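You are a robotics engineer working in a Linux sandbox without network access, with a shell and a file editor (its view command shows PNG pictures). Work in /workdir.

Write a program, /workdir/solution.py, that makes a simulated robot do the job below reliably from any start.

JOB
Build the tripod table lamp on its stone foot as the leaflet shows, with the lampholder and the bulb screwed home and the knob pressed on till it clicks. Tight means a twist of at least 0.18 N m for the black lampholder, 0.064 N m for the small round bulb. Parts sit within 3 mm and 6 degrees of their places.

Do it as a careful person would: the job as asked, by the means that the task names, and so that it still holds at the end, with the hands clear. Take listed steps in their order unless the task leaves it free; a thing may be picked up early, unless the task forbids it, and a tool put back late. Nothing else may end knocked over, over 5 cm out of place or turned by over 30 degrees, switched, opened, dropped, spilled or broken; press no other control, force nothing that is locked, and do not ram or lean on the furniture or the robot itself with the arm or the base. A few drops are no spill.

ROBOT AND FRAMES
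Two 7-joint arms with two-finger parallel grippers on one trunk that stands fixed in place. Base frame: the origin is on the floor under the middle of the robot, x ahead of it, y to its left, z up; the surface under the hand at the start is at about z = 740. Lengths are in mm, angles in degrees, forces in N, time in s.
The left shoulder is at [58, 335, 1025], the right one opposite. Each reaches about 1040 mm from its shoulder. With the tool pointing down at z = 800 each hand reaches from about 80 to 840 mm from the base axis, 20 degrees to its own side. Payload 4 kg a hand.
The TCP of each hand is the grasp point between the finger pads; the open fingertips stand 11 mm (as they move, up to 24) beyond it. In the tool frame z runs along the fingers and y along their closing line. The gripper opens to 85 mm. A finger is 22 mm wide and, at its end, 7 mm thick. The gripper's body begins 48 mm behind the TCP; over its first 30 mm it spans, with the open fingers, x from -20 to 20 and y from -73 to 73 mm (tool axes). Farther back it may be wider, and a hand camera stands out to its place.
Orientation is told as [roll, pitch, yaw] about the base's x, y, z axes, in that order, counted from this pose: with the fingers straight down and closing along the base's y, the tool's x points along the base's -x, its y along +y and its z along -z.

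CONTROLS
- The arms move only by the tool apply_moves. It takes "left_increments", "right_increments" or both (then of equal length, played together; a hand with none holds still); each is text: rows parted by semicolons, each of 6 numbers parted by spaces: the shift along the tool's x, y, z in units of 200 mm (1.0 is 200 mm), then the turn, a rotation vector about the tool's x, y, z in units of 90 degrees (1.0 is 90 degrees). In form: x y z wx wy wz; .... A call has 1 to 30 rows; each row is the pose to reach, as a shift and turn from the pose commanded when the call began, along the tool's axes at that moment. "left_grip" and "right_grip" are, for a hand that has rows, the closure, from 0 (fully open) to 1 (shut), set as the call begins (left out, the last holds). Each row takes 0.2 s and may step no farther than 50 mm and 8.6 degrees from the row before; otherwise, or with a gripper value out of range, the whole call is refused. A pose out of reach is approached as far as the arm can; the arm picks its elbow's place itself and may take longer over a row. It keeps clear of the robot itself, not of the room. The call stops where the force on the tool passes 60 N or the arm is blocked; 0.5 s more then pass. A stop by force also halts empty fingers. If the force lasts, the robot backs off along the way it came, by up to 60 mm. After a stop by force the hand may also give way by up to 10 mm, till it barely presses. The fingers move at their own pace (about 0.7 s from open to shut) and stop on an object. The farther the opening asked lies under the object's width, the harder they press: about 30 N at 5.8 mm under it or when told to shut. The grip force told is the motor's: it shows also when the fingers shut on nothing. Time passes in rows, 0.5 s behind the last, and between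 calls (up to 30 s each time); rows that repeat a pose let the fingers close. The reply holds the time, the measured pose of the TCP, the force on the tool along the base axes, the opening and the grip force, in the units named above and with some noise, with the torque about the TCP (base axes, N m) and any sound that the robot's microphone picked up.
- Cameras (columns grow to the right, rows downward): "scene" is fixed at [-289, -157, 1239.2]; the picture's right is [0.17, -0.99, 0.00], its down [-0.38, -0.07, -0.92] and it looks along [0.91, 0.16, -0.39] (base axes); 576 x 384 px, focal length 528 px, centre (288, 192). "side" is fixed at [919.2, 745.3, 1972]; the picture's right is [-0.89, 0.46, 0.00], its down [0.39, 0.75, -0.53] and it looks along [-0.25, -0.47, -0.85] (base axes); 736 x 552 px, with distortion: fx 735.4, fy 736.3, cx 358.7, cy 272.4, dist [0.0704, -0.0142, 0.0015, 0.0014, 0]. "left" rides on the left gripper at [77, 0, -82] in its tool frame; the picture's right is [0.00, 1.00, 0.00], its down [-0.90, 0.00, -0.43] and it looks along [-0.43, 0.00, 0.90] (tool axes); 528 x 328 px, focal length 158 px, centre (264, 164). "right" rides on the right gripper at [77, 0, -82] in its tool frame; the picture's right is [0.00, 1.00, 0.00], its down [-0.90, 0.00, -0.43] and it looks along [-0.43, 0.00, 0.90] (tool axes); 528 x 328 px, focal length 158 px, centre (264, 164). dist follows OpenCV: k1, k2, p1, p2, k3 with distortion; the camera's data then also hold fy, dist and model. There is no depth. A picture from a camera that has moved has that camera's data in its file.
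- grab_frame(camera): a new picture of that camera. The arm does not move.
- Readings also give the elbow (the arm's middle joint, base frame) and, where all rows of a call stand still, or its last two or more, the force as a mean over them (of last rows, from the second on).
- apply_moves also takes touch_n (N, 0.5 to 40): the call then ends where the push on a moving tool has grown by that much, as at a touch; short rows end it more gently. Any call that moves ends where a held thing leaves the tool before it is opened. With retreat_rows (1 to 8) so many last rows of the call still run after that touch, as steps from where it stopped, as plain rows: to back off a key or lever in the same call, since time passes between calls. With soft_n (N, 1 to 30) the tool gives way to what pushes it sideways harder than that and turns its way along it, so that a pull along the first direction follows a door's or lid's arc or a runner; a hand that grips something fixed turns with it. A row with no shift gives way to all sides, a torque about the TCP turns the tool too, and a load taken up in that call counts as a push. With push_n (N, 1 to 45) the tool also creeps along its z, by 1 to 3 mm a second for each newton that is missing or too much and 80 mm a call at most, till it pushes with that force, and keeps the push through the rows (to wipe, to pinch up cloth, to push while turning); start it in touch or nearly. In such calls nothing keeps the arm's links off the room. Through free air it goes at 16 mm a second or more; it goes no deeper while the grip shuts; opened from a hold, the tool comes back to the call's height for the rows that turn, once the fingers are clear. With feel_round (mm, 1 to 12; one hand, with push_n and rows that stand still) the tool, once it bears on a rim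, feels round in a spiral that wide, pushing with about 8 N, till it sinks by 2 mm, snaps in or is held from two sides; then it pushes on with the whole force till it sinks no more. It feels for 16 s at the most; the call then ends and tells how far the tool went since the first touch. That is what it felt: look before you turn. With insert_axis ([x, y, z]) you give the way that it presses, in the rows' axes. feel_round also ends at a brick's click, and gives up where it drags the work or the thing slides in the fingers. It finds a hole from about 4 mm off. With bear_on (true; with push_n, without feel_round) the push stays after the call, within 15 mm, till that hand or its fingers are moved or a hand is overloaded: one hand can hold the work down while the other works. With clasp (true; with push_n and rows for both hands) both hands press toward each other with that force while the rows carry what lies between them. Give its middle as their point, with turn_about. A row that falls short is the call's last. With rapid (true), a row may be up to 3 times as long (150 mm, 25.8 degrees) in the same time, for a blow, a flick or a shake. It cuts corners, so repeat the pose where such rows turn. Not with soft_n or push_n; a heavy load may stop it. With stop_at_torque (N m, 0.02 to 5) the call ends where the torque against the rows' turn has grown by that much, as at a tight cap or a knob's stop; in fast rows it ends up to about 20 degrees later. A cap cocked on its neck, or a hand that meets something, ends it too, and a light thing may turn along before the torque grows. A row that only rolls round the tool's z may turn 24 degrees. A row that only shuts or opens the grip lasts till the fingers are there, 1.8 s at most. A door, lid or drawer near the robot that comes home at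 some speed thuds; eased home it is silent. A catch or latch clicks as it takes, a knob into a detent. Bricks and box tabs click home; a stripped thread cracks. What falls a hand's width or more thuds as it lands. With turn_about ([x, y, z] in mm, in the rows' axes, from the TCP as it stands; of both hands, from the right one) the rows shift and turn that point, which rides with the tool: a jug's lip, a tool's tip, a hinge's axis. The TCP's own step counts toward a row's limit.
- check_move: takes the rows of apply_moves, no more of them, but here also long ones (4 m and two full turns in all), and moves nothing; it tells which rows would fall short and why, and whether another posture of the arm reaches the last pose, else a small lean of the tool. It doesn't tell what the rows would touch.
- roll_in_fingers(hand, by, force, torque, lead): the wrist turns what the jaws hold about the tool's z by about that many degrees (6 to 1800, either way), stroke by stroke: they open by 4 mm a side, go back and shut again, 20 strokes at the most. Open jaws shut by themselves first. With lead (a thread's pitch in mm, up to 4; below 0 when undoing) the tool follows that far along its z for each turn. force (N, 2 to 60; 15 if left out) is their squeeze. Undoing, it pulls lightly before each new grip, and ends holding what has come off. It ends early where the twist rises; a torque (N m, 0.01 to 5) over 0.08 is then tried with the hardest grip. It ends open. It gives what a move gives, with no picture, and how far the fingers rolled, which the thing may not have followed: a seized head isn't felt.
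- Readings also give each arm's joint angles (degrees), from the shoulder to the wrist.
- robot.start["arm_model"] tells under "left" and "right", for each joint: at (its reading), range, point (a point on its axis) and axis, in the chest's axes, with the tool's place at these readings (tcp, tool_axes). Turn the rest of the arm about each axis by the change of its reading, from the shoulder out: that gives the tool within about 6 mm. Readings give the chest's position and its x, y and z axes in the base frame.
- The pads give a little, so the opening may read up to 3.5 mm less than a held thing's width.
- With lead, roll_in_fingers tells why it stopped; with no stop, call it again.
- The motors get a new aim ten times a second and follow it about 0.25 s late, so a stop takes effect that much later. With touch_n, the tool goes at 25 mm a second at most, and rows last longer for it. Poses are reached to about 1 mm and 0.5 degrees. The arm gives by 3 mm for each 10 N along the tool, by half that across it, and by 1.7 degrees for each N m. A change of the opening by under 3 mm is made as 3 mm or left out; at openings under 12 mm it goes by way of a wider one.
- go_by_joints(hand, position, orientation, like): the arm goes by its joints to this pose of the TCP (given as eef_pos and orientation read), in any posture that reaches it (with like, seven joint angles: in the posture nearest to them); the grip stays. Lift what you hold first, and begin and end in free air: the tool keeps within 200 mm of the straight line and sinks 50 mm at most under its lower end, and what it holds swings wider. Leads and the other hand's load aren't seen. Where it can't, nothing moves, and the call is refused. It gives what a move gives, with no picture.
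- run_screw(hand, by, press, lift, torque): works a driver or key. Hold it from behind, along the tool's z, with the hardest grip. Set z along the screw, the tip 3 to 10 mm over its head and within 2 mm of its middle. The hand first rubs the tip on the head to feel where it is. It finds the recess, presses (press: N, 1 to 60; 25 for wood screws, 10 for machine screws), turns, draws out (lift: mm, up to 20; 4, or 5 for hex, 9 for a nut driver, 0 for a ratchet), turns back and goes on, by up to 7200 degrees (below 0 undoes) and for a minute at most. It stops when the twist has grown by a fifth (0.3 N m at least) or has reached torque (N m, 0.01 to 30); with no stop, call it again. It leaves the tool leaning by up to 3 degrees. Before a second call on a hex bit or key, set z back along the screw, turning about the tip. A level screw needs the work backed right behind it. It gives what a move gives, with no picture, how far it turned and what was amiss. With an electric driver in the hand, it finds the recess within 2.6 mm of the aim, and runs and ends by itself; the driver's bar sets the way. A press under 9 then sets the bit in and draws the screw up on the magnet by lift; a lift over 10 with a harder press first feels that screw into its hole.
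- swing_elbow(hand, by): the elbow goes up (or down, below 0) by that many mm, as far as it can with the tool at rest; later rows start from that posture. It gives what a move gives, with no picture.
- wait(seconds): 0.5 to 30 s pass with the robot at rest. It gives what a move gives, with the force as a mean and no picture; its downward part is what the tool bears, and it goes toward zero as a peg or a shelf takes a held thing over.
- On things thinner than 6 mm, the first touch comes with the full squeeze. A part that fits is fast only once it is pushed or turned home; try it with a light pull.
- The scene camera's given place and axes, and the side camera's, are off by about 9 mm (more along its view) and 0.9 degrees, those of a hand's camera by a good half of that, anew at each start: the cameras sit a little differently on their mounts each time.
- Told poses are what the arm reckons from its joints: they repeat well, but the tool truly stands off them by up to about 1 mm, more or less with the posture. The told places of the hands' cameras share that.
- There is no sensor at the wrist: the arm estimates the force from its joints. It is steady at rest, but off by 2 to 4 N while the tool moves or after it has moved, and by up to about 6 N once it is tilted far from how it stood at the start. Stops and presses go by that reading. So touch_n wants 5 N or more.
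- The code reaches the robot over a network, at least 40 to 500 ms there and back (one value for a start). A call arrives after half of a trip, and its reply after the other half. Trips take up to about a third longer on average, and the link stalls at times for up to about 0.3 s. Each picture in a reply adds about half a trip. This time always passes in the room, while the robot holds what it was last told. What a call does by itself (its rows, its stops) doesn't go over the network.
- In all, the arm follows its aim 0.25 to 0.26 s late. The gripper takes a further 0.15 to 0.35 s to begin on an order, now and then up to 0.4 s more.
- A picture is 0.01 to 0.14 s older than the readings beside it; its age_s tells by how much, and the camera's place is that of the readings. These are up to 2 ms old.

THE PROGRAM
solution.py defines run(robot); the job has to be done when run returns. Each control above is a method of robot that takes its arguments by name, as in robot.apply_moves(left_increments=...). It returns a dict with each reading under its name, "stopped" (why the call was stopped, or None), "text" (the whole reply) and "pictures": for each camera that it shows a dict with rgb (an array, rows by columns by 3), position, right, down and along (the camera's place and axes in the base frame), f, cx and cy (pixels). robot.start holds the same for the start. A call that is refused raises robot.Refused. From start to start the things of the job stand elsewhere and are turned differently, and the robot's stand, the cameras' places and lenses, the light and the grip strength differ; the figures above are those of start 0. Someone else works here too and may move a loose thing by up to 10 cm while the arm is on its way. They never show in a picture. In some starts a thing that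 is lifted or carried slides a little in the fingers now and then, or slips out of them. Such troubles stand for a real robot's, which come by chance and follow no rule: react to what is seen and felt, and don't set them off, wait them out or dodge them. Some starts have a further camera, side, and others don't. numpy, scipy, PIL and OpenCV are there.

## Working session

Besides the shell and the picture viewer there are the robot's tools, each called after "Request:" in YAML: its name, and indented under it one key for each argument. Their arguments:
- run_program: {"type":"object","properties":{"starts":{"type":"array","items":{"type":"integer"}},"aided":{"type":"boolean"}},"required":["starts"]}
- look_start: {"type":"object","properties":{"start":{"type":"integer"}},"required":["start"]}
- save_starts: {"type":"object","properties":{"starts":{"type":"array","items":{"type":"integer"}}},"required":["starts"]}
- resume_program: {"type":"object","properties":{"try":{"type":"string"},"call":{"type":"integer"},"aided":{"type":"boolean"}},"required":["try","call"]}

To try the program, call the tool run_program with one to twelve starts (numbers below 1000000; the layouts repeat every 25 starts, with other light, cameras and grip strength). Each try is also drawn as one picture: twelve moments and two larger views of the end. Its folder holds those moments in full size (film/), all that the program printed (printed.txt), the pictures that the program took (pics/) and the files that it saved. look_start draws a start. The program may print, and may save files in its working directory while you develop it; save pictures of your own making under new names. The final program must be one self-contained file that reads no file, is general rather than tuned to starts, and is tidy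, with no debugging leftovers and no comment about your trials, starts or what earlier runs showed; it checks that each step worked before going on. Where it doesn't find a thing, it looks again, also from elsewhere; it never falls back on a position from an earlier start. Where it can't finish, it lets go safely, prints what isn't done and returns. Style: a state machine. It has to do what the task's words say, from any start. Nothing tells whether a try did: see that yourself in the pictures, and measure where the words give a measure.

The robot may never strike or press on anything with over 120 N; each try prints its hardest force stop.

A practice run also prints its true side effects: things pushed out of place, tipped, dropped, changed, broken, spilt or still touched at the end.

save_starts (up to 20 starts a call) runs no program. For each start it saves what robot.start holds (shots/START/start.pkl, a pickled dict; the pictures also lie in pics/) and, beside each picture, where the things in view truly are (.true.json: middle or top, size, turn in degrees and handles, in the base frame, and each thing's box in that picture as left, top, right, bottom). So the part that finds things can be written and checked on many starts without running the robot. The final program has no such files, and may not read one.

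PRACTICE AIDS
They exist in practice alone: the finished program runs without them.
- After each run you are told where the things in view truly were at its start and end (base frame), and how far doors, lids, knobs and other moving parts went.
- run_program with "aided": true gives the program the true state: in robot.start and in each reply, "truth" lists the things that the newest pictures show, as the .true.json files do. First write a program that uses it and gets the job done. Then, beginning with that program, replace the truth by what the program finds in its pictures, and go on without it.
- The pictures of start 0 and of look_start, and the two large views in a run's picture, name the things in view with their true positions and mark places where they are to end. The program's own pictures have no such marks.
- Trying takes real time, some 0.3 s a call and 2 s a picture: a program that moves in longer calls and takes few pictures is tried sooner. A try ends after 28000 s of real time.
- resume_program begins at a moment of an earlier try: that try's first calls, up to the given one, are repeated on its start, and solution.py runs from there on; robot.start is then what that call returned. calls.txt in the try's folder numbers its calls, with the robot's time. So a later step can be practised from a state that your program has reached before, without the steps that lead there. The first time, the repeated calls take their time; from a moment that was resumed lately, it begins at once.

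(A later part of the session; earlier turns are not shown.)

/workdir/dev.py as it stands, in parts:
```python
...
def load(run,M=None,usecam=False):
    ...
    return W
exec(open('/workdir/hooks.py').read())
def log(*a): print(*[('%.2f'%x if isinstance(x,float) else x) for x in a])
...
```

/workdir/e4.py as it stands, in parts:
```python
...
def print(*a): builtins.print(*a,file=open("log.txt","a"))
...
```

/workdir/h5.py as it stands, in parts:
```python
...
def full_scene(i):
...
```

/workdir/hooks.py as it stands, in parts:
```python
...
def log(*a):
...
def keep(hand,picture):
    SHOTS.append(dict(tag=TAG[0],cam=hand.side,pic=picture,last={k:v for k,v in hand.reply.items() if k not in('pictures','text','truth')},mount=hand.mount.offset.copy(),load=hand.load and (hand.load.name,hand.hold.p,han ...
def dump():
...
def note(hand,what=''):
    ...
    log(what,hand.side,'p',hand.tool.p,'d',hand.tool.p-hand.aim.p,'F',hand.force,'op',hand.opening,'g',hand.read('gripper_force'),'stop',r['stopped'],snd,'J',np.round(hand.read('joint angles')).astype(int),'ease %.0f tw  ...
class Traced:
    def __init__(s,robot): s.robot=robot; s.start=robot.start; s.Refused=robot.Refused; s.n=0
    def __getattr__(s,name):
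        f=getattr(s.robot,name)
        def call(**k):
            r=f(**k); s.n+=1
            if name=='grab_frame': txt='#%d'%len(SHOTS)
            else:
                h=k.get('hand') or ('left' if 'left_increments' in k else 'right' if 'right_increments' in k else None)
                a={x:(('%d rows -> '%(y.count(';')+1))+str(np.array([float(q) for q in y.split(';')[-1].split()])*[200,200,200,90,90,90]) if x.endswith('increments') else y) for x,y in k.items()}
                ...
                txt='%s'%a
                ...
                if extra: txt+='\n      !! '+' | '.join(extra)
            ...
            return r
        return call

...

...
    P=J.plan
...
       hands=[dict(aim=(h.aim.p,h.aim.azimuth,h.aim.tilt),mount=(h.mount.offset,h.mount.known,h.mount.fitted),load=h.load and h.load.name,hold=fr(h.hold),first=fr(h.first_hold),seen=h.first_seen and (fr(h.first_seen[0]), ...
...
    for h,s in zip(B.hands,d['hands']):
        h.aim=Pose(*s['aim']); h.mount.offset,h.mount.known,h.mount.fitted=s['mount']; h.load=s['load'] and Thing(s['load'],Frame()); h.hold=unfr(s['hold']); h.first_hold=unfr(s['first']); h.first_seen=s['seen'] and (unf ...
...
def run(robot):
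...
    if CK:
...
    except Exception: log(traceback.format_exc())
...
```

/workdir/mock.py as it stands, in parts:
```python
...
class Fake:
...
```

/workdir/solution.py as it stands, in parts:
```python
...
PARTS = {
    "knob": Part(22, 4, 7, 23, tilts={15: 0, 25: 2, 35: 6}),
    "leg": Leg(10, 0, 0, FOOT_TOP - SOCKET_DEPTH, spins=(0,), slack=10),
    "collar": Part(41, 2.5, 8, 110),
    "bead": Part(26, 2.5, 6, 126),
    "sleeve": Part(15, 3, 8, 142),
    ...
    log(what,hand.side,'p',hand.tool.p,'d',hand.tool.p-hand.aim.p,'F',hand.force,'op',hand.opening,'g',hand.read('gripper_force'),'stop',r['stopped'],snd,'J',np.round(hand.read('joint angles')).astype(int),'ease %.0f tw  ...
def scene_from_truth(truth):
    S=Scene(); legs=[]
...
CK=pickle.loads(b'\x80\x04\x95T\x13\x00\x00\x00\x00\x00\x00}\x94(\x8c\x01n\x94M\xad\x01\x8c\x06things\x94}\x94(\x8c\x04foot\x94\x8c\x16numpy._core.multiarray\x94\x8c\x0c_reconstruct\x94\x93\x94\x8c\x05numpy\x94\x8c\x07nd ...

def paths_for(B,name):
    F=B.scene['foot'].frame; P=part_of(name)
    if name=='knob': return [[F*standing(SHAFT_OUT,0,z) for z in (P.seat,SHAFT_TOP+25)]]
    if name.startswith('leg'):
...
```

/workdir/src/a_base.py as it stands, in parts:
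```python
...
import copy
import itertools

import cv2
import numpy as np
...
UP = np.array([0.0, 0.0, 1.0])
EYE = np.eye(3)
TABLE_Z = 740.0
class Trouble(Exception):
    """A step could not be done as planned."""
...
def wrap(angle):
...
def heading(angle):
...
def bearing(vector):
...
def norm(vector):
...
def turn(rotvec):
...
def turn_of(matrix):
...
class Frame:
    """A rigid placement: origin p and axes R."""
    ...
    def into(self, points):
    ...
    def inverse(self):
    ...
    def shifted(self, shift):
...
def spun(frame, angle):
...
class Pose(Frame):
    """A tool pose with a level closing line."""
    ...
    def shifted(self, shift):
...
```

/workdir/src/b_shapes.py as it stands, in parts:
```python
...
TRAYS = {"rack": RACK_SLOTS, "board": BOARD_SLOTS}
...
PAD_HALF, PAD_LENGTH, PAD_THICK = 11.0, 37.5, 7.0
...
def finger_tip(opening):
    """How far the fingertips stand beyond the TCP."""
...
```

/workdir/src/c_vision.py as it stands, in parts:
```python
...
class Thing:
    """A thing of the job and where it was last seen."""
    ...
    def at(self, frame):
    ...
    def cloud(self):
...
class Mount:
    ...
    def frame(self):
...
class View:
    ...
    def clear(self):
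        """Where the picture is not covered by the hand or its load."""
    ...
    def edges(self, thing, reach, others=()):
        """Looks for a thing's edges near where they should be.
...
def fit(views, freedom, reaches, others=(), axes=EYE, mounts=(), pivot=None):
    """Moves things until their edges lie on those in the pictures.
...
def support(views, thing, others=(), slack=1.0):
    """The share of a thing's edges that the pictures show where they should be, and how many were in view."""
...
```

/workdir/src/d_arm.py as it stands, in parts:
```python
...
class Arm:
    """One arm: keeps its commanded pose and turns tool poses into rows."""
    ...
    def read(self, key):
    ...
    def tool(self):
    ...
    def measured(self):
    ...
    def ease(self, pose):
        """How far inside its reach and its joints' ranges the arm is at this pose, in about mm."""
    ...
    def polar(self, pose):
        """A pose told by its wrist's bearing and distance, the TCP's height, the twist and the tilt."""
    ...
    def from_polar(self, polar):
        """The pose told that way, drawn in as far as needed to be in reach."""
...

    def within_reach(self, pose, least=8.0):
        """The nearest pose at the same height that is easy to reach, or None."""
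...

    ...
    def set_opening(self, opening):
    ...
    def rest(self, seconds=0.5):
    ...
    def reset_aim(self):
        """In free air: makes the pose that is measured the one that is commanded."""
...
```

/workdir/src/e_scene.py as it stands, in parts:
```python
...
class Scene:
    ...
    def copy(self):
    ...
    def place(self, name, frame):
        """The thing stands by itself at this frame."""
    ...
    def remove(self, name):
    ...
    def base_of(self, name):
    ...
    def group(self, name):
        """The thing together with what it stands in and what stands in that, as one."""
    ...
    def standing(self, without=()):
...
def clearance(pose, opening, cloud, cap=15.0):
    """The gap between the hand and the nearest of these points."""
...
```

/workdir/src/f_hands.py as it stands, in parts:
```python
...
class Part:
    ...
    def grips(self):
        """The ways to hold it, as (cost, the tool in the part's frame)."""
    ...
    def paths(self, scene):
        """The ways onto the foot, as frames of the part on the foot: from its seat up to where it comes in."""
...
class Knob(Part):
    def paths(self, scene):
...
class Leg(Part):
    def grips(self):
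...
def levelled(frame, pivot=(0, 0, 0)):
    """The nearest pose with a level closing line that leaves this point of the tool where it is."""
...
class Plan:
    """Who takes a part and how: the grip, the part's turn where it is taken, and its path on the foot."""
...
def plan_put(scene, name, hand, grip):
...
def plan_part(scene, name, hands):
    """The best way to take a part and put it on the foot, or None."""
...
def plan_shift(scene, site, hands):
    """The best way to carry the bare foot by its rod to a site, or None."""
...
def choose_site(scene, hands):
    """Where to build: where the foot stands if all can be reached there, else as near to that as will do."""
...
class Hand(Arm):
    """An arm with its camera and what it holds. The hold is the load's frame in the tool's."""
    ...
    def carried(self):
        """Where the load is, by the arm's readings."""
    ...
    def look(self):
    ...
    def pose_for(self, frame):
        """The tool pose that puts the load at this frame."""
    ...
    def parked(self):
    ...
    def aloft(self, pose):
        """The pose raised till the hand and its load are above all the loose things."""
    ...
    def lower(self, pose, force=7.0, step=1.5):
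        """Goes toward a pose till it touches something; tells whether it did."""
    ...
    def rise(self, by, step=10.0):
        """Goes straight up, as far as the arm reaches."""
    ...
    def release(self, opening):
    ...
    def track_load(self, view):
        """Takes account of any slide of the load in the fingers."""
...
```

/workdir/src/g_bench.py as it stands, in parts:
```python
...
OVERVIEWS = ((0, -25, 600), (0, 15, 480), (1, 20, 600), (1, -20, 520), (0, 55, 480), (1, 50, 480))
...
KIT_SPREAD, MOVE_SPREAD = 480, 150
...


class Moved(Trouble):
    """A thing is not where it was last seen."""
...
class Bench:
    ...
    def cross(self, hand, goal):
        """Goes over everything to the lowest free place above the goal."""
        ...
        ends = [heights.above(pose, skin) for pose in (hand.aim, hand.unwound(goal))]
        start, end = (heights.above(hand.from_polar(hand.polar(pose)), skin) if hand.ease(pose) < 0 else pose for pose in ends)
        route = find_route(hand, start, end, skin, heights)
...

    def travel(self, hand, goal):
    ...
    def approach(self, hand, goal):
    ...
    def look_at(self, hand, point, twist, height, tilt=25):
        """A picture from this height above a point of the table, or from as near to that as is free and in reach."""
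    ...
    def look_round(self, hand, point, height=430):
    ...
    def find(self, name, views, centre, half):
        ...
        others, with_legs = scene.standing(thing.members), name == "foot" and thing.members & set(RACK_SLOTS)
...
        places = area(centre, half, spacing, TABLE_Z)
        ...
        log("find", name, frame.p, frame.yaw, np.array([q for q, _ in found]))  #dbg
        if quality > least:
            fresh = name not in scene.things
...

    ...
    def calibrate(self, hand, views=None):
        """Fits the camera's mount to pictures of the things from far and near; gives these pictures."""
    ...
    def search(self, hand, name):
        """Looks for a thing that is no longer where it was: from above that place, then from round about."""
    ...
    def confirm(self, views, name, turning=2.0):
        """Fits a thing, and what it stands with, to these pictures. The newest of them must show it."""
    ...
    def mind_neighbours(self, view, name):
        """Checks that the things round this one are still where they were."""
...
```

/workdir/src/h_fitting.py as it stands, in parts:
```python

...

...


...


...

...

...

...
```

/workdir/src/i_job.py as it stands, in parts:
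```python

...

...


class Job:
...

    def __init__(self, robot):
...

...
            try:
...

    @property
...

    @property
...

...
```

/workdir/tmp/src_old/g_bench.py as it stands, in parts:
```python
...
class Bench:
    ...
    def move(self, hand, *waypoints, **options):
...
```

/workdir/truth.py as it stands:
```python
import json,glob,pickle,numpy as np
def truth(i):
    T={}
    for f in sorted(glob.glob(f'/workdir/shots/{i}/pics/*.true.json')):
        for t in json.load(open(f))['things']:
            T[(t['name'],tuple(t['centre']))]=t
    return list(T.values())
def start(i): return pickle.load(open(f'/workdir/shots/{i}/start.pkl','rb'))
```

```bash
cd /workdir; cat > ed.py <<'E'
def sub(f,a,b,n=1):
    f='/workdir/src/'+f if '/' not in f else f
    s=open(f).read(); assert s.count(a)>=1,(f,a); open(f,'w').write(s.replace(a,b) if n==0 else s.replace(a,b,n))
E
python3 - <<'E'
from ed import sub
G='g_bench.py'
sub(G,'''# What is looked for round the foot, and how finely: the spacing of the places, and the turns that are tried.
SEARCHES = {"foot": (8, (0,)), "leaflet": (10, range(0, 360, 5)), "shade": (6, (0,)), "board": (6, range(0, 360, 8)),
            "rack": (6, range(0, 360, 8)), "tube": (4, (0,)), "cup": (5, (0,)), "collar": (5, (0,))}
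KIT_SPREAD, MOVE_SPREAD = 480, 150
FOUND, CONFIRMED = 1.1, 0.55
''','''# What is looked for, and how: the spacing of the places and the turns that are tried, and the least match of colours and edges.
SEARCHES = {"foot": (8, (0,), 1.1), "leaflet": (10, range(0, 360, 5), 1.3), "shade": (6, (0,), 1.0),
            "board": (6, range(0, 360, 8), 0.85), "rack": (6, range(0, 360, 8), 1.25),
            "tube": (4, (0,), 1.2), "cup": (5, (0,), 1.2), "collar": (5, (0,), 1.25)}
KIT_SPREAD, MOVE_SPREAD = 480, 150
CONFIRMED = 0.55
''')
sub(G,'''spacing, turns = (6, range(-56, 57, 8)) if with_legs else SEARCHES.get(name, (3, (0,)))''','''spacing, turns, least = (6, range(-56, 57, 8), 1.0) if with_legs else SEARCHES.get(name, (3, (0,), 1.2))''')
sub(G,'quality > FOUND','quality > least',0)
open('/workdir/src/h_fitting.py','w').write('''

# ---------------------------------------------------------------- fitting the parts

KNOB_HEIGHT = 16.0
TIGHT = "the twist at the wrist rose"


def spiral(rings, pitch=0.95):
    """Offsets to try round an aim, the nearest first and from side to side."""
    offsets = [0 * UP]
    for ring in range(1, rings + 1):
        ways = 30 * ring + 60 / ring * np.arange(6 * ring)
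        offsets += [heading(way) * pitch * ring for way in ways[np.arange(6 * ring) * (1 + 2 * ring + (ring + 1) % 2 * 2) % (6 * ring)]]
    return offsets


class Fitter(Bench):
    """Takes the parts and puts them together."""

    def take(self, name, part, plan):
        hand = plan.hand

        def grasp():
            return levelled(spun(self.scene[name].frame, plan.spin) * plan.grip)
        hand.set_opening(part.wide)
        self.travel(hand, hand.aloft(grasp()))
        views = [hand.look()]
        self.confirm(views, name)
        self.mind_neighbours(views[0], name)
        self.approach(hand, grasp().shifted(UP * 25))
        views.append(hand.look())
        self.confirm(views, name)
        hand.move(grasp().shifted(UP * 20))
        hand.move(grasp(), step=4, touch_n=8)
        hand.grasp(self.scene[name].at(spun(self.scene[name].frame, plan.spin)), part.width)
        self.scene.remove(name)

    def shift_foot(self, plan):
        """Carries the bare foot to its site, just clear of the table."""
        hand, site = plan.hand, plan.path[-1]
        self.take("foot", FOOT, plan)
        hand.rise(10, step=3)
        hand.move(hand.pose_for(site.shifted(UP * 10)), step=8, turn_step=3)
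        hand.lower(hand.pose_for(site.shifted(-UP * 2)), force=12, step=1)
        self.scene.place("foot", standing(*hand.carried.p[:2], TABLE_Z, hand.carried.yaw - plan.spin))
        self.let_go(hand, FOOT.wide)
        self.confirm([self.look_at(hand, site.p, twist, 300) for twist in (-50, 50)], "foot", 10)

    def let_go(self, hand, opening, rise=45):
        hand.release(opening)
        hand.rise(rise)

    def aim(self, plan):
        """Brings the part over its place, and takes a fresh bearing on the lamp."""
        hand = plan.hand

        def hover():
            return hand.pose_for(self.scene["foot"].frame * plan.path[-1])
        self.travel(hand, hand.aloft(hover().shifted(-heading(hover().azimuth) * 60)))
        views = [hand.look()]
        hand.track_load(views[-1])
        self.confirm(views, "foot")
        self.mind_neighbours(views[0], "foot")
        self.approach(hand, hover())
        views.append(hand.look())
        hand.track_load(views[-1])
        self.confirm(views, "foot")

    def probe(self, hand, mouth, depth):
        """Comes down on the mouth, free of the arm's own small errors, and goes on till it touches; gives the level then."""
        bias = 0 * UP
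        for above in (10, 6, 3):
            goal = mouth.shifted(UP * above)
            hand.move(hand.pose_for(goal).shifted(bias), step=3)
            bias = bias + goal.p - hand.carried.p
        for down, step in ((min(depth, 7), 1.0), (depth - 9, 3.0), (depth, 1.5)):
            goal = hand.pose_for(mouth.shifted(bias - UP * down))
            if goal.p[2] < hand.aim.p[2] - 0.5 and hand.lower(goal, step=step):
                break
        return hand.level

    def insert(self, name, plan, rings):
        """Feels the part into its place, trying round the aim where it meets a rim."""
        hand, part, foot = plan.hand, PARTS[name], self.scene["foot"].frame
        seat = foot * plan.path[0]
        mouth = seat.shifted(UP * (part.mouth - part.seat))
        hand.move(*[hand.pose_for(foot * frame) for frame in plan.path[:0:-1]])
        hand.move(hand.pose_for(mouth.shifted(UP * 14)), step=5, touch_n=7)
        deep_enough = part.rest + 2.5
        if part.mouth - part.rest < 6:
            rim = self.probe(hand, mouth.shifted(heading(hand.aim.azimuth) * 4.5), 6)
            log("rim", rim)  #dbg
            deep_enough = (rim + rim - part.mouth + part.rest) / 2
            hand.rise(8, step=3)
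        for offset in spiral(rings):
            level = self.probe(hand, mouth.shifted(offset), part.mouth - part.rest + 5)
            log("try", name, offset[:2], "level %.1f" % level, "off", mouth.into(hand.carried.p)[:2], "F", hand.force)  #dbg
            if level < deep_enough:
                return
            hand.move(hand.aim.shifted(UP * (part.mouth + 12 - level)), step=4)
            hand.track_load(hand.look())
        raise Trouble("the %s does not go in" % name)

    def leave(self, name, plan):
        """Lets go of a part that is in its place, and draws the hand clear."""
        hand, part = plan.hand, PARTS[name]
        self.scene.seat(name, "foot", plan.path[0])
        if part is LEG:
            hand.release(17)
            out = self.scene[name].frame.R[:, 0]
            hand.move(hand.aim.shifted(out * 4 + UP * 12), hand.aim.shifted(out * 10 + UP * 45), step=8)
        else:
            self.let_go(hand, part.wide, 30)

    def press_knob(self, hand):
        """Presses the knob with the edge of the shut fingers till it clicks."""
        hand.set_opening(0)
        edge = hand.aim.R @ (2 - PAD_HALF, 0, finger_tip(0))
        on_top = Pose(self.scene["knob"].frame.p + UP * KNOB_HEIGHT - edge, hand.aim.azimuth, hand.aim.tilt)
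        for step in (1.5, 3.0, 4.5):
            hand.move(on_top.shifted(UP * 14), on_top.shifted(UP * 5), step=5)
            hand.lower(on_top.shifted(-UP * 25), force=38, step=step)
            note(hand, "pressed")  #dbg
            hand.move(on_top.shifted(UP * 25), step=8)
            if hand.clicked:
                return
        raise Trouble("the knob does not click")

    def screw(self, name, plan):
        """Turns a part that sits on its thread till it is tight."""
        hand, part, (lead, torque) = plan.hand, PARTS[name], THREADS[name]
        expected, rolled = 360 * (part.rest - part.seat) / lead, 0.0
        self.scene.seat(name, "foot", plan.path[0])
        hand.load, tight = None, False
        while not tight and rolled < 2 * expected:
            hand.reply = self.robot.roll_in_fingers(hand=hand.side, by=720, force=20, torque=torque, lead=lead)
            rolled += max(1.0, hand.reply["fingers rolled"])
            tight = TIGHT in (hand.reply["stopped"] or "")
            log("rolled", rolled, hand.reply["stopped"], hand.tool.p)  #dbg
        hand.aim = hand.measured()
        self.let_go(hand, max(part.wide, hand.opening))
        hand.reset_aim()
        if not tight or rolled < 0.5 * expected:
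            raise Trouble("the %s has not been screwed home" % name)

    def check(self, name, hand):
        """Looks whether the part stands in its place on the lamp."""
        scene = self.scene
        self.travel(hand, hand.aloft(hand.aim))
        views = [hand.look()]
        self.confirm(views, "foot", 6 if name in THREADS else 2)
        thing = scene[name].at(scene[name].frame)
        fit(views, {thing: (1, 1, 3, 2, 2, 2)}, (3, 2, 1.5), scene.standing())
        share, count = support(views, thing, scene.standing())
        off = scene[name].frame.inverse() * thing.frame
        log("check", name, off.p, turn_of(off.R), share, count)  #dbg
''')
open('/workdir/src/i_job.py','w').write('''

# ---------------------------------------------------------------- the job

ATTEMPTS = 6


class Job:
    """The state machine. Each state is a method that gives the next one; a Trouble leads to `recover`."""

    def __init__(self, robot):
        self.robot, self.fitter = robot, Fitter(robot)
        self.to_do = list(PARTS)
        self.plan = self.trouble = self.origin = None
        self.surveyed = self.sited = False
        self.failures = 0

    def run(self):
        state = self.survey
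        while state:
            TAG[0] = state.__name__ + " " + (self.to_do or [""])[0]  #dbg
            checkpoint(self, state)  #dbg
            try:
                state = state()
            except (Trouble, self.robot.Refused) as trouble:
                log("TROUBLE", trouble)  #dbg
                self.trouble, self.failures = trouble, self.failures + 1
                state = None if state == self.give_up else self.recover if self.failures < ATTEMPTS else self.give_up

    @property
    def scene(self):
        return self.fitter.scene

    @property
    def name(self):
        return self.to_do[0]

    def ready(self, hand):
        """Tells whether the hand's camera was calibrated already, and sees to it if not."""
        was_fitted = hand.mount.fitted
        if not was_fitted:
            self.fitter.calibrate(hand)
        return was_fitted

    def survey(self):
        self.fitter.survey()
        self.surveyed, self.failures = True, 0
        return self.site

    def site(self):
        """Brings the foot to where every step can be done, unless it stands there."""
        site, foot = choose_site(self.scene, self.fitter.hands), self.scene["foot"].frame
        if site is None:
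            raise Trouble("there is no place to build the lamp")
        if norm(site.p - foot.p) > 1 or abs(wrap(site.yaw - foot.yaw)) > 1:
            self.plan = plan_shift(self.scene, site, self.fitter.hands)
            self.ready(self.plan.hand)
            self.fitter.shift_foot(self.plan)
        self.sited, self.failures = True, 0
        return self.choose

    def choose(self):
        self.plan = plan_part(self.scene, self.name, self.fitter.hands)
        if self.plan is None:
            raise Trouble("no grip on the %s is in reach and clear" % self.name)
        log("=====", self.name, self.plan.hand.side, levelled(self.plan.grip).tilt, levelled(self.plan.grip).azimuth, self.plan.worth)  #dbg
        return self.take if self.ready(self.plan.hand) else self.choose

    def take(self):
        self.origin = spun(self.scene[self.name].frame, self.plan.spin)
        self.fitter.take(self.name, PARTS[self.name], self.plan)
        self.plan.hand.rise(30, step=6)
        return self.aim

    def aim(self):
        self.fitter.aim(self.plan)
        return self.insert

    def insert(self):
        self.plan.hand.clicked = False
        self.fitter.insert(self.name, self.plan, 2 if self.failures < 1 else 3)
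        return self.fasten

    def fasten(self):
        if self.name in THREADS:
            self.fitter.screw(self.name, self.plan)
        else:
            self.fitter.leave(self.name, self.plan)
        if self.name == "knob":
            self.fitter.press_knob(self.plan.hand)
        return self.check

    def check(self):
        self.fitter.check(self.name, self.plan.hand)
        self.to_do.pop(0)
        self.failures = 0
        return self.choose if self.to_do else self.finish

    def recover(self):
        """Gets clear, looks again for what has moved, and takes the work up where it stands."""
        hand = self.fitter.busy[0]
        hand.rest(1.0)
        hand.look()  #dbg
        if not self.surveyed:
            return self.survey
        if hand.load and hand.opening < hand.held_at - 4:
            dropped(self, hand)  #dbg
            return self.give_up
        if not hand.load:
            hand.set_opening(max(hand.opening, PARTS[self.name].wide))
        hand.rise(30)
        if isinstance(self.trouble, Moved):
            self.fitter.search(hand, self.trouble.name)
        if not self.sited:
            return self.site
        if hand.load:
            way = plan_put(self.scene, self.name, hand, hand.hold.inverse())
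            if way is None:
                return self.give_up
            self.plan.path = way[1]
            return self.aim
        return self.check if self.scene.base_of(self.name) == "foot" else self.choose

    def finish(self):
        for hand in self.fitter.busy:
            self.fitter.cross(hand, hand.parked())
        print("The lamp is built.")

    def give_up(self):
        print("Not done: %s (%s)." % (", ".join(self.to_do), self.trouble))
        for hand in self.fitter.busy:
            self.fitter.cross(hand, hand.parked())


def run(robot):
    Job(robot).run()
''')
s=open('/workdir/hooks.py').read()
i=s.index('def scene_from_truth'); j=s.index('class Traced'); k=s.index('def checkpoint')
s=s[:i]+s[j:k]+'''def fr(f): return None if f is None else (f.p,f.R)
def unfr(f): return None if f is None else Frame(*f)
def checkpoint(J,state):
    B=J.fitter; name=state.__name__
    if name not in('site','choose','insert','fasten','recover'): return
    P=J.plan
    d=dict(n=B.robot.n,state=name,things={k:fr(t.frame) for k,t in B.scene.things.items()},riders={k:(b,fr(f)) for k,(b,f) in B.scene.riders.items()},top=B.scene.unseen_top,
       hands=[dict(aim=(h.aim.p,h.aim.azimuth,h.aim.tilt),mount=(h.mount.offset,h.mount.known,h.mount.fitted),load=h.load and h.load.name,hold=fr(h.hold),first=fr(h.first_hold),seen=h.first_seen and (fr(h.first_seen[0]),)+tuple(h.first_seen[1:]),held_at=h.held_at) for h in B.hands],busy=[h.side for h in B.busy],
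       plan=P and (P.worth,P.hand.side,fr(P.grip),P.spin,[fr(f) for f in P.path]),origin=fr(J.origin),trouble=J.trouble and (type(J.trouble).__name__,str(J.trouble),getattr(J.trouble,'name',None)),
       plain={k:v for k,v in J.__dict__.items() if isinstance(v,(bool,int,float,str,list,set))})
    fn='ck_%03d_%s_%s.pkl'%(B.robot.n,name,(J.to_do or [''])[0].replace(' ',''))
    os.makedirs('ck',exist_ok=True); pickle.dump(d,open(fn,'wb'))
    if name in('choose','recover'): dump()
def restore(J,d):
    B=J.fitter; B.scene.unseen_top=d['top']
    for k,f in d['things'].items(): B.scene.place(k,unfr(f))
    B.scene.riders={k:(b,unfr(f)) for k,(b,f) in d['riders'].items()}
    for h,s in zip(B.hands,d['hands']):
        h.aim=Pose(*s['aim']); h.mount.offset,h.mount.known,h.mount.fitted=s['mount']; h.load=s['load'] and Thing(s['load'],Frame()); h.hold=unfr(s['hold']); h.first_hold=unfr(s['first']); h.first_seen=s['seen'] and (unfr(s['seen'][0]),)+tuple(s['seen'][1:]); h.held_at=s['held_at']
    B.busy=[h for h in B.hands if h.side in d['busy']]; B.robot.n=d['n']; J.__dict__.update(d['plain']); J.origin=unfr(d['origin'])
    if d['plan']: w,side,g,sp,path=d['plan']; J.plan=Plan(w,next(h for h in B.hands if h.side==side),unfr(g),sp,[unfr(f) for f in path])
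    if d['trouble']: c,m,n=d['trouble']; J.trouble=Moved(n) if c=='Moved' else globals().get(c,Trouble)(m)
    for h in B.hands: h.rest()
    return getattr(J,d['state'])
def dropped(J,hand):
    c=hand.tool.p.copy(); name=hand.load.name; hand.load=None; log('DROPPED',name,c,hand.reply['text'][-300:])
    hand.set_opening(85); hand.rise(30); J.fitter.look_round(hand,c,380)
def run(robot):
    J=Job(Traced(robot))
    if CK:
        first=restore(J,CK); J.survey=first
    try: J.run()
    except Exception: log(traceback.format_exc())
    log('END',J.to_do); dump()
'''
s=s.replace("os.makedirs('ck',exist_ok=True); ","").replace("mount=hand.mount.offset.copy(),","mount=hand.mount.offset.copy(),load=hand.load and (hand.load.name,hand.hold.p,hand.hold.R),")
open('/workdir/hooks.py','w').write(s)
E
python3 - <<'E'
from dev import *
print(np.round(np.array(spiral(3))[:,:2],1).tolist(), len({tuple(np.round(o,2)) for o in spiral(3)}))
E
grep -h -A3 "roll_in" runs/019_start9/trace.txt | head -5 | cut -c1-300; python3 - <<'E'
import pickle
S=pickle.load(open('/workdir/runs/019_start9/shots.pkl','rb'))
print(set(k for s in S for k in s['last']))
E
sed -i 's/^    if site is None: print(i,.NONE.); continue/&/' h5.py; python3 - <<'E'
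from h5 import *
i=15; S=full_scene(i); R=Fake(i); H=[Hand(R,'left'),Hand(R,'right')]; H[1].mount.fitted=True
foot=S['foot'].frame
for shift in (75,90,105,120):
  for way in (150,175,200,225):
    site=foot.shifted(heading(way)*shift); sc=S.copy(); sc.place('foot',site); out=[]
    for k,n in enumerate(['bulb']+list(PARTS)):
        p=plan_part(sc,n,H)
        if not p: out.append(n+' NONE'); break
        out.append('%.0f'%p.worth)
        if k: sc.seat(n,'foot',p.path[0])
    ps=plan_shift(S,site,H); print(shift,way,' '.join(out),'shift',ps and ps.worth)
E
```

```text
[[0.0, 0.0], [0.8, 0.5], [-0.8, -0.5], [0.8, 0.5], [-0.8, -0.5], [0.8, 0.5], [-0.8, -0.5], [1.0, 1.6], [-0.0, -1.9], [-0.9, 1.6], [1.6, -1.0], [-1.9, 0.0], [1.6, 1.0], [-1.0, -1.6], [0.0, 1.9], [1.0, -1.6], [-1.6, 0.9], [1.9, -0.0], [-1.6, -1.0], [0.0, 2.8], [-1.8, -2.2], [2.8, 0.5], [-2.5, 1.4], [1.0, -2.7], [1.0, 2.7], [-2.5, -1.4], [2.8, -0.5], [-1.8, 2.2], [-0.0, -2.8], [1.8, 2.2], [-2.8, -0.5], [2.5, -1.4], [-1.0, 2.7], [-1.0, -2.7], [2.5, 1.4], [-2.8, 0.5], [1.8, -2.2]] 33
431 roll_in_fingers {'hand': 'right', 'by': -12, 'force': 30, 'torque': 0.13}
      => t678.1 p[640.7, -139.8, 942.0] o[0.0, -0.2, 137.0] F[-0.2, -1.3, -0.4] T[0.1, -0.18, -0.07] op37.3 J[ 21  46   8  56  -6  78 -57]
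      !! fingers rolled: -1.0 | strokes: 2 | stopped: the twist at the wrist rose to the torque asked for
432 roll_in_fingers {'hand': 'right', 'by': -12, 'force': 30, 'torque': 0.16}
      => t691.1 p[640.7, -139.9, 942.1] o[0.0, -0.2, 148.5] F[0.2, 0.0, 0.9] T[-0.31, -0.14, 0.04] op36.0 J[ 20  46   6  56  -4  78 -47]
{'left_elbow', 'chest axes', 'right_opening', 't', 'left_orientation', 'left_opening', 'right_eef_pos', 'left_gripper_force', 'left_wrist_force', 'right_torque', 'left_joint angles', 'left_torque', 'right_joint angles', 'chest position', 'right_orientation', 'left_mean force', 'right_wrist_force', 'right_mean force', 'stopped', 'right_gripper_force', 'left_eef_pos', 'right_elbow'}
75 150 bulb NONE shift -0.3476342783929587
75 175 bulb NONE shift -0.39085693384975473
75 200 -11 -9 -10 leg 2 NONE shift -0.40681006231874556
75 225 bulb NONE shift -0.38107435505371967
90 150 bulb NONE shift None
90 175 -9 -15 -10 -16 leg 3 NONE shift -0.42780534124729147
90 200 -5 -9 -10 -23 leg 3 NONE shift -0.4526470237176686
90 225 -8 -9 -10 leg 2 NONE shift -0.41246538738045785
105 150 bulb NONE shift None
105 175 -5 -15 -10 -13 leg 3 NONE shift -0.4732253678306775
105 200 -3 -9 -11 -18 -31 -7 -14 -13 -4 -3 -4 -3 -1 -2 shift None
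105 225 -4 -9 -10 leg 2 NONE shift None
120 150 -14 knob NONE shift None
120 175 -3 -13 -10 -12 -17 -7 -14 -13 -4 -3 -4 -3 -1 -2 shift -0.5169082927700771
120 200 -2 -10 -11 -15 -17 -7 -14 -14 -4 -3 -4 -2 -1 -2 shift None
120 225 -3 -12 -11 leg 2 NONE shift None
```

```bash
cd /workdir; python3 - <<'E'
from ed import sub
sub('h_fitting.py','''        ways = 30 * ring + 60 / ring * np.arange(6 * ring)
        offsets += [heading(way) * pitch * ring for way in ways[np.arange(6 * ring) * (1 + 2 * ring + (ring + 1) % 2 * 2) % (6 * ring)]]
''','''        ways = [60 * (sixth + (step + ring / 2) / ring) for step in range(ring) for sixth in (0, 3, 1, 4, 2, 5)]
        offsets += [heading(way) * pitch * ring for way in ways]
''')
sub('h_fitting.py','''rolled += max(1.0, hand.reply["fingers rolled"])''','''rolled += max(1.0, float(re.search(r"fingers rolled: (-?[\\d.]+)", hand.reply["text"]).group(1)))''')
sub('a_base.py','import itertools\n','import itertools\nimport re\n')
E
python3 - <<'E'
from h5 import *
i=15; S=full_scene(i); R=Fake(i); H=[Hand(R,'left'),Hand(R,'right')]; H[1].mount.fitted=True
foot=S['foot'].frame; print(foot.yaw, bearing(np.mean([hand.shoulder for hand in H], axis=0) - foot.p))
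for shift,way in ((75,200),(90,200),(105,175),(105,200)):
  for spin in range(-60,61,15):
    site=spun(foot,spin).shifted(heading(way)*shift); sc=S.copy(); sc.place('foot',site); out=[]
    for k,n in enumerate(['bulb']+list(PARTS)[:5]):
        p=plan_part(sc,n,H)
        if not p: out.append(n+' NONE'); break
        out.append('%s%.0f'%(p.hand.side[0],p.worth))
        if k: sc.seat(n,'foot',p.path[0])
    ps=plan_shift(S,site,H); print(shift,way,spin,' '.join(out),'shift',ps and round(ps.worth))
E
```

```text
131.99999999999997 173.72178664163604
75 200 -60 r-11 r-11 r-10 r-11 leg 3 NONE shift 0
75 200 -45 r-11 r-10 r-10 r-10 leg 3 NONE shift 0
75 200 -30 r-11 r-10 r-10 r-11 leg 3 NONE shift 0
75 200 -15 r-11 r-10 r-10 r-18 leg 3 NONE shift 0
75 200 0 r-11 r-9 r-10 leg 2 NONE shift 0
75 200 15 r-11 r-9 r-10 l-14 leg 3 NONE shift 0
75 200 30 r-11 r-10 r-10 l-12 leg 3 NONE shift 0
75 200 45 r-11 r-10 r-10 r-12 leg 3 NONE shift 0
75 200 60 r-11 r-10 r-10 r-11 leg 3 NONE shift 0
90 200 -60 r-5 r-11 r-10 r-11 leg 3 NONE shift 0
90 200 -45 r-5 r-10 r-10 r-10 leg 3 NONE shift 0
90 200 -30 r-5 r-10 r-10 r-11 leg 3 NONE shift 0
90 200 -15 r-5 r-10 r-10 r-14 leg 3 NONE shift 0
90 200 0 r-5 r-9 r-10 l-23 leg 3 NONE shift 0
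90 200 15 r-5 r-9 r-10 l-13 leg 3 NONE shift 0
90 200 30 r-5 r-10 r-10 l-12 leg 3 NONE shift 0
90 200 45 r-5 r-10 r-10 r-11 leg 3 NONE shift 0
90 200 60 r-5 r-10 r-10 r-11 leg 3 NONE shift 0
105 175 -60 r-5 r-11 r-10 r-11 leg 3 NONE shift 0
105 175 -45 r-5 r-10 r-10 r-10 leg 3 NONE shift 0
105 175 -30 r-5 r-13 r-10 r-11 leg 3 NONE shift 0
105 175 -15 r-5 knob NONE shift 0
105 175 0 r-5 r-15 r-10 l-13 leg 3 NONE shift 0
105 175 15 r-5 r-9 r-10 l-12 leg 3 NONE shift 0
105 175 30 r-5 r-10 r-10 l-12 leg 3 NONE shift 0
105 175 45 r-5 r-10 r-10 r-12 leg 3 NONE shift 0
105 175 60 r-5 r-10 r-10 r-11 leg 3 NONE shift 0
105 200 -60 r-3 r-11 r-10 r-11 leg 3 NONE shift None
105 200 -45 r-3 r-10 r-10 r-10 leg 3 NONE shift None
105 200 -30 r-3 r-10 r-10 r-11 leg 3 NONE shift None
105 200 -15 r-3 r-10 r-10 r-12 leg 3 NONE shift None
105 200 0 r-3 r-9 r-11 l-18 r-31 r-7 shift None
105 200 15 r-3 r-9 r-11 l-12 leg 3 NONE shift None
105 200 30 r-3 r-10 r-10 l-12 leg 3 NONE shift None
105 200 45 r-3 r-10 r-10 r-11 leg 3 NONE shift None
105 200 60 r-3 r-10 r-10 r-11 leg 3 NONE shift None
```

```bash
cd /workdir; python3 - <<'E'
from h5 import *
i=15; S=full_scene(i); R=Fake(i); H=[Hand(R,'left'),Hand(R,'right')]; H[1].mount.fitted=True
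foot=S['foot'].frame
site=spun(foot,-30).shifted(heading(200)*90); sc=S.copy(); sc.place('foot',site)
print(site.p,site.yaw,[ (bearing(site.p-h.shoulder),norm((site.p-h.shoulder)[:2])) for h in H])
for n in list(PARTS)[:3]:
    p=plan_part(sc,n,H); sc.seat(n,'foot',p.path[0]); print(n,p.hand.side,sc[n].frame.yaw,levelled(p.grip).tilt,levelled(p.grip).azimuth)
n='leg 3'; cloud=sc.cloud([n]); path=[site*f for f in LEG.paths(sc)[0]]; print(path[0].yaw, sc[n].frame.p)
for cost,g in LEG.grips():
    o=[]
    for h in H:
        a=levelled(sc[n].frame*g); b=[levelled(f*g) for f in path]
        o.append('%s take e%.0f c%.0f put e%.0f c%.0f'%(h.side[0],min(h.ease(a),h.ease(a.shifted(UP*35))),clearance(a,20,cloud),min(h.ease(x) for x in b),min(clearance(x,20,cloud) for x in b)))
    print(cost,levelled(g).tilt.__round__(),round(levelled(g).azimuth),' | '.join(o))
E
```

```text
[ 665.43 -106.78  740.  ] 102.0 [(-36.13460638344505, 749.6721108435156), (20.637285399715154, 648.4024455527416)]
knob right -18.00000000000003 14.999999999999998 0.0
leg 1 right 162.0 25.000000000000004 180.0
leg 2 right -78.00000000000001 25.000000000000004 180.0
42.00000000000001 [696.99  93.59 747.8 ]
0 -15 0 l take e45 c15 put e-70 c8 | r take e-21 c15 put e-51 c8
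3 15 180 l take e45 c15 put e-70 c8 | r take e-19 c15 put e-51 c8
2 -15 0 l take e41 c15 put e-70 c4 | r take e-26 c15 put e-49 c4
5 15 180 l take e41 c15 put e-70 c4 | r take e-26 c15 put e-49 c4
5 -15 0 l take e37 c15 put e-71 c2 | r take e-32 c15 put e-47 c2
8 15 180 l take e37 c15 put e-71 c2 | r take e-32 c15 put e-47 c2
1 -7 0 l take e27 c15 put e-57 c8 | r take e-63 c15 put e-12 c8
4 7 180 l take e27 c15 put e-57 c8 | r take e-63 c15 put e-12 c8
3 -7 0 l take e22 c15 put e-58 c4 | r take e-70 c15 put e-10 c4
6 7 180 l take e22 c15 put e-58 c4 | r take e-70 c15 put e-10 c4
6 -7 0 l take e18 c15 put e-59 c3 | r take e-76 c15 put e-8 c3
9 7 180 l take e18 c15 put e-59 c3 | r take e-76 c15 put e-8 c3
1 -25 0 l take e66 c15 put e-87 c7 | r take e-19 c15 put e-98 c7
4 25 180 l take e66 c15 put e-87 c7 | r take e36 c15 put e-98 c7
3 -25 0 l take e62 c15 put e-86 c3 | r take e-19 c15 put e-94 c3
6 25 180 l take e62 c15 put e-86 c3 | r take e29 c15 put e-94 c3
6 -25 0 l take e59 c15 put e-86 c1 | r take e-19 c15 put e-92 c1
9 25 180 l take e59 c15 put e-86 c1 | r take e23 c15 put e-92 c1
3 0 0 l take e10 c15 put e-47 c1 | r take e-101 c15 put e23 c1
6 0 180 l take e10 c15 put e-47 c1 | r take e-101 c15 put e-4 c1
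5 0 0 l take e5 c15 put e-48 c-4 | r take e-108 c15 put e26 c-4
8 0 180 l take e5 c15 put e-48 c-4 | r take e-108 c15 put e-3 c-4
8 0 0 l take e1 c15 put e-49 c4 | r take e-114 c15 put e27 c4
11 0 180 l take e1 c15 put e-49 c4 | r take e-114 c15 put e-3 c4
5 -35 0 l take e83 c8 put e-103 c6 | r take e-17 c8 put e-140 c6
8 35 180 l take e83 c15 put e-103 c6 | r take e76 c15 put e-140 c6
7 -35 0 l take e81 c15 put e-102 c3 | r take e-17 c15 put e-136 c3
10 35 180 l take e81 c15 put e-102 c3 | r take e82 c15 put e-136 c3
10 -35 0 l take e78 c15 put e-102 c1 | r take e-17 c15 put e-134 c1
13 35 180 l take e78 c15 put e-102 c1 | r take e76 c15 put e-134 c1
8 10 0 l take e-16 c15 put e-34 c-13 | r take e-153 c15 put e75 c-13
11 -10 180 l take e-16 c15 put e-34 c-13 | r take e-153 c15 put e-0 c-13
10 10 0 l take e-20 c15 put e-35 c-9 | r take e-160 c15 put e78 c-9
13 -10 180 l take e-20 c15 put e-35 c-9 | r take e-160 c15 put e0 c-9
13 10 0 l take e-25 c15 put e-37 c1 | r take e-166 c15 put e78 c1
16 -10 180 l take e-25 c15 put e-37 c1 | r take e-166 c15 put e0 c1
12 20 0 l take e-41 c15 put e-23 c-15 | r take e-203 c15 put e98 c-15
15 -20 180 l take e-41 c15 put e-23 c-15 | r take e-203 c15 put e4 c-15
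14 20 0 l take e-46 c15 put e-24 c-10 | r take e-209 c15 put e100 c-10
17 -20 180 l take e-46 c15 put e-24 c-10 | r take e-209 c15 put e4 c-10
17 20 0 l take e-50 c15 put e-26 c0 | r take e-215 c15 put e103 c0
20 -20 180 l take e-50 c15 put e-26 c0 | r take e-215 c15 put e4 c0
```

```bash
cd /workdir; cat > dry.py <<'E'
from h5 import *
import dev,types
G=dev.__dict__
class Fake2(Fake):
    Refused=KeyError
    def apply_moves(s,**k):
        r=Fake.apply_moves(s,**k); r['text']='snap' if k.get('touch_n',0)>30 else ''
        for h in('left','right'):
            if h+'_increments' in k:
                rows=np.array([[float(x) for x in q.split()] for q in k[h+'_increments'].split(';')])
                assert len(rows)<=30
                P=np.vstack([np.zeros(3),rows[:,:3]*200]); Rs=[EYE]+[turn(q*90) for q in rows[:,3:]]
                assert np.linalg.norm(np.diff(P,axis=0),axis=1).max()<50 and max(norm(turn_of(a.T@b)) for a,b in zip(Rs,Rs[1:]))<8.6
                s.calls=getattr(s,'calls',0)+1
                s.T=getattr(s,'T',0)+0.5+(np.maximum(0.2,np.linalg.norm(np.diff(P,axis=0),axis=1)/25).sum() if 'touch_n' in k else 0.2*len(rows))
            if k.get(h+'_grip',0)==1: r[h+'_opening']=s.width
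        return r
    def roll_in_fingers(s,**k): s.r=dict(s.r,text='fingers rolled: 1500.0',stopped=TIGHT); return s.r
    def go_by_joints(s,**k): s.r=dict(s.r,stopped=None); return s.r
    def wait(s,**k): s.r['stopped']=None; return s.r
def dry(i,S,verbose=False):
    R=Fake2(i); R.width=0; J=Job(R); B=J.fitter
    out=[]
    G['log']=(lambda *a: print(*a)) if verbose else (lambda *a: out.append(a) if a[0] in('TROUBLE',) else None)
    G['checkpoint']=lambda *a:None; G['note']=lambda *a:None; G['dropped']=lambda *a:None
    Hand.look=lambda s:None; Hand.track_load=lambda s,v:None; Hand.hold_in=lambda s,v,g:(g,1.0); Hand.measured=lambda s:s.aim if hasattr(s,'aim') else Arm.measured(s)
    g0=G.setdefault('grasp0',Hand.grasp)
    def grasp(s,t,w): R.width=w; g0(s,t,w); R.width=0
    Hand.grasp=grasp
    B.confirm=lambda *a:None; B.mind_neighbours=lambda *a:None; G['seat_camera']=lambda v:None; G['fit']=lambda *a,**k:None; G['support']=lambda *a,**k:(1.0,50); G['turn_by_shaft']=lambda *a:True
    def find(name,views,c,half):
        if name=='leaflet' and name not in S.things: B.scene.place(name,standing(1300,-900,740,0)); return True
        B.scene.place(name,S[name].frame)
        for n,f in TRAYS.get(name,{}).items(): B.scene.seat(n,name,f)
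        return True
    B.find=find; G['scan']=lambda *a:[S['foot'].frame]; G['likeness']=lambda *a:np.array([1.0])
    p0=B.probe
    def probe(h,m,d): l=p0(h,m,d); return l+(8 if norm((m.p-B.scene['foot'].frame.p)[:2])>4 and h.load.name=='holder' else 0)
    B.probe=probe
    t0=time.time(); J.run(); f=B.scene['foot'].frame; f0=S['foot'].frame
    print(i,'left',J.to_do,out,'calls',R.calls,'sim %.0fs cpu %.0fs'%(R.T,time.time()-t0),'foot moved %.0f %.0f'%(norm(f.p-f0.p),wrap(f.yaw-f0.yaw)),flush=True)
if __name__=='__main__':
    for i in eval(sys.argv[1]):
        S=full_scene(i)
        if S: dry(i,S,len(sys.argv)>2)
E
timeout 550 python3 dry.py "[9,3,1]"
```

```text
Not done: holder, cover, bulb, tube, shade (the right hand was stopped: fell short).
9 left ['holder', 'cover', 'bulb', 'tube', 'shade'] [('TROUBLE', Trouble('the right hand was stopped: the twist at the wrist rose')), ('TROUBLE', Trouble('the right hand was stopped: fell short')), ('TROUBLE', Trouble('the right hand was stopped: fell short')), ('TROUBLE', Trouble('the right hand was stopped: fell short')), ('TROUBLE', Trouble('the right hand was stopped: fell short')), ('TROUBLE', Trouble('the right hand was stopped: fell short')), ('TROUBLE', Trouble('the right hand was stopped: fell short'))] calls 258 sim 461s cpu 6s foot moved 0 0
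Not done: holder, cover, bulb, tube, shade (the left hand was stopped: fell short).
3 left ['holder', 'cover', 'bulb', 'tube', 'shade'] [('TROUBLE', Trouble('the left hand was stopped: the twist at the wrist rose')), ('TROUBLE', Trouble('the left hand was stopped: fell short')), ('TROUBLE', Trouble('the left hand was stopped: fell short')), ('TROUBLE', Trouble('the left hand was stopped: fell short')), ('TROUBLE', Trouble('the left hand was stopped: fell short')), ('TROUBLE', Trouble('the left hand was stopped: fell short')), ('TROUBLE', Trouble('the left hand was stopped: fell short'))] calls 282 sim 529s cpu 7s foot moved 0 0
Not done: knob, leg 1, leg 2, leg 3, collar, bead, sleeve, cup, holder, cover, bulb, tube, shade (the right hand has no free way).Traceback (most recent call last):
  File "/workdir/dry.py", line 45, in <module>
    if S: dry(i,S,len(sys.argv)>2)
          ~~~^^^^^^^^^^^^^^^^^^^^^
  File "/workdir/dry.py", line 40, in dry
    t0=time.time(); J.run(); f=B.scene['foot'].frame; f0=S['foot'].frame
                               ~~~~~~~^^^^^^^^
  File "all", line 954, in __getitem__
KeyError: 'foot'
```

```bash
cd /workdir; python3 - <<'E'
from ed import sub
sub('g_bench.py','''heights.above(hand.from_polar(hand.polar(pose)), skin) if hand.ease(pose) < 0 else pose''','''heights.above(hand.eased(pose), skin) if hand.ease(pose) < 0 else pose''')
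sub('d_arm.py','''    def within_reach(''','''    def eased(self, pose):
        """The pose drawn in and rolled back as far as the arm needs."""
        return self.from_polar(np.clip(self.polar(pose), (-180, 0, 0, -155, -90), (180, 1e4, 1e4, 155, 90)))

    def within_reach(''')
sub('/workdir/dry.py',"r=Fake.apply_moves(s,**k); r['text']","r=Fake.apply_moves(s,**k); r['stopped']=None; r['text']")
E
(timeout 560 python3 dry.py "[9,3,1,0,2,5,6,7,8,11,13]" > tmp/d1.txt 2>&1 &  timeout 560 python3 dry.py "[16,17,18,19,20,21,22,23,24,14]" > tmp/d2.txt 2>&1; wait); cut -c1-400 tmp/d1.txt tmp/d2.txt
```

```text
The lamp is built.
9 left [] [] calls 336 sim 593s cpu 7s foot moved 0 0
The lamp is built.
3 left [] [] calls 366 sim 680s cpu 8s foot moved 0 0
The lamp is built.
1 left [] [] calls 355 sim 611s cpu 26s foot moved 45 0
The lamp is built.
0 left [] [] calls 387 sim 749s cpu 85s foot moved 60 -25
Not done: collar, bead, sleeve, cup, holder, cover, bulb, tube, shade (the right hand has no free way).
2 left ['collar', 'bead', 'sleeve', 'cup', 'holder', 'cover', 'bulb', 'tube', 'shade'] [('TROUBLE', Trouble('the right hand has no free way')), ('TROUBLE', Trouble('the right hand has no free way')), ('TROUBLE', Trouble('the right hand has no free way')), ('TROUBLE', Trouble('the right hand has no free way')), ('TROUBLE', Trouble('the right hand has no free way')), ('TROUBLE', Trouble('the right h
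Not done: collar, bead, sleeve, cup, holder, cover, bulb, tube, shade (the right hand has no free way).
5 left ['collar', 'bead', 'sleeve', 'cup', 'holder', 'cover', 'bulb', 'tube', 'shade'] [('TROUBLE', Trouble('the right hand has no free way')), ('TROUBLE', Trouble('the right hand has no free way')), ('TROUBLE', Trouble('the right hand has no free way')), ('TROUBLE', Trouble('the right hand has no free way')), ('TROUBLE', Trouble('the right hand has no free way')), ('TROUBLE', Trouble('the right h
The lamp is built.
6 left [] [] calls 358 sim 667s cpu 6s foot moved 0 0
The lamp is built.
7 left [] [] calls 354 sim 656s cpu 7s foot moved 0 0
Not done: collar, bead, sleeve, cup, holder, cover, bulb, tube, shade (the right hand has no free way).
8 left ['collar', 'bead', 'sleeve', 'cup', 'holder', 'cover', 'bulb', 'tube', 'shade'] [('TROUBLE', Trouble('the right hand has no free way')), ('TROUBLE', Trouble('the right hand has no free way')), ('TROUBLE', Trouble('the right hand has no free way')), ('TROUBLE', Trouble('the right hand has no free way')), ('TROUBLE', Trouble('the right hand has no free way')), ('TROUBLE', Trouble('the right h
The lamp is built.
11 left [] [] calls 355 sim 653s cpu 6s foot moved 0 0
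Not done: leg 3, collar, bead, sleeve, cup, holder, cover, bulb, tube, shade (the right hand has no free way).
13 left ['leg 3', 'collar', 'bead', 'sleeve', 'cup', 'holder', 'cover', 'bulb', 'tube', 'shade'] [('TROUBLE', Trouble('the right hand has no free way')), ('TROUBLE', Trouble('the right hand has no free way')), ('TROUBLE', Trouble('the right hand has no free way')), ('TROUBLE', Trouble('the right hand has no free way')), ('TROUBLE', Trouble('the right hand has no free way')), ('TROUBLE', Trouble('t
The lamp is built.
16 left [] [] calls 337 sim 583s cpu 13s foot moved 0 0
Not done: leg 3, collar, bead, sleeve, cup, holder, cover, bulb, tube, shade (the left hand has no free way).
17 left ['leg 3', 'collar', 'bead', 'sleeve', 'cup', 'holder', 'cover', 'bulb', 'tube', 'shade'] [('TROUBLE', Trouble('the left hand has no free way')), ('TROUBLE', Trouble('the left hand has no free way')), ('TROUBLE', Trouble('the left hand has no free way')), ('TROUBLE', Trouble('the left hand has no free way')), ('TROUBLE', Trouble('the left hand has no free way')), ('TROUBLE', Trouble('the le
Not done: collar, bead, sleeve, cup, holder, cover, bulb, tube, shade (the left hand has no free way).
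18 left ['collar', 'bead', 'sleeve', 'cup', 'holder', 'cover', 'bulb', 'tube', 'shade'] [('TROUBLE', Trouble('the left hand has no free way')), ('TROUBLE', Trouble('the left hand has no free way')), ('TROUBLE', Trouble('the left hand has no free way')), ('TROUBLE', Trouble('the left hand has no free way')), ('TROUBLE', Trouble('the left hand has no free way')), ('TROUBLE', Trouble('the left hand h
The lamp is built.
19 left [] [] calls 366 sim 699s cpu 7s foot moved 0 0
The lamp is built.
20 left [] [] calls 334 sim 582s cpu 7s foot moved 0 0
The lamp is built.
21 left [] [] calls 367 sim 695s cpu 7s foot moved 0 0
Not done: collar, bead, sleeve, cup, holder, cover, bulb, tube, shade (the right hand has no free way).
22 left ['collar', 'bead', 'sleeve', 'cup', 'holder', 'cover', 'bulb', 'tube', 'shade'] [('TROUBLE', Trouble('the right hand has no free way')), ('TROUBLE', Trouble('the right hand has no free way')), ('TROUBLE', Trouble('the right hand has no free way')), ('TROUBLE', Trouble('the right hand has no free way')), ('TROUBLE', Trouble('the right hand has no free way')), ('TROUBLE', Trouble('the right 
Not done: leg 3, collar, bead, sleeve, cup, holder, cover, bulb, tube, shade (the right hand has no free way).
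23 left ['leg 3', 'collar', 'bead', 'sleeve', 'cup', 'holder', 'cover', 'bulb', 'tube', 'shade'] [('TROUBLE', Trouble('the right hand has no free way')), ('TROUBLE', Trouble('the right hand has no free way')), ('TROUBLE', Trouble('the right hand has no free way')), ('TROUBLE', Trouble('the right hand has no free way')), ('TROUBLE', Trouble('the right hand has no free way')), ('TROUBLE', Trouble('t
The lamp is built.
24 left [] [] calls 374 sim 667s cpu 12s foot moved 0 25
The lamp is built.
14 left [] [] calls 356 sim 668s cpu 102s foot moved 0 0
```

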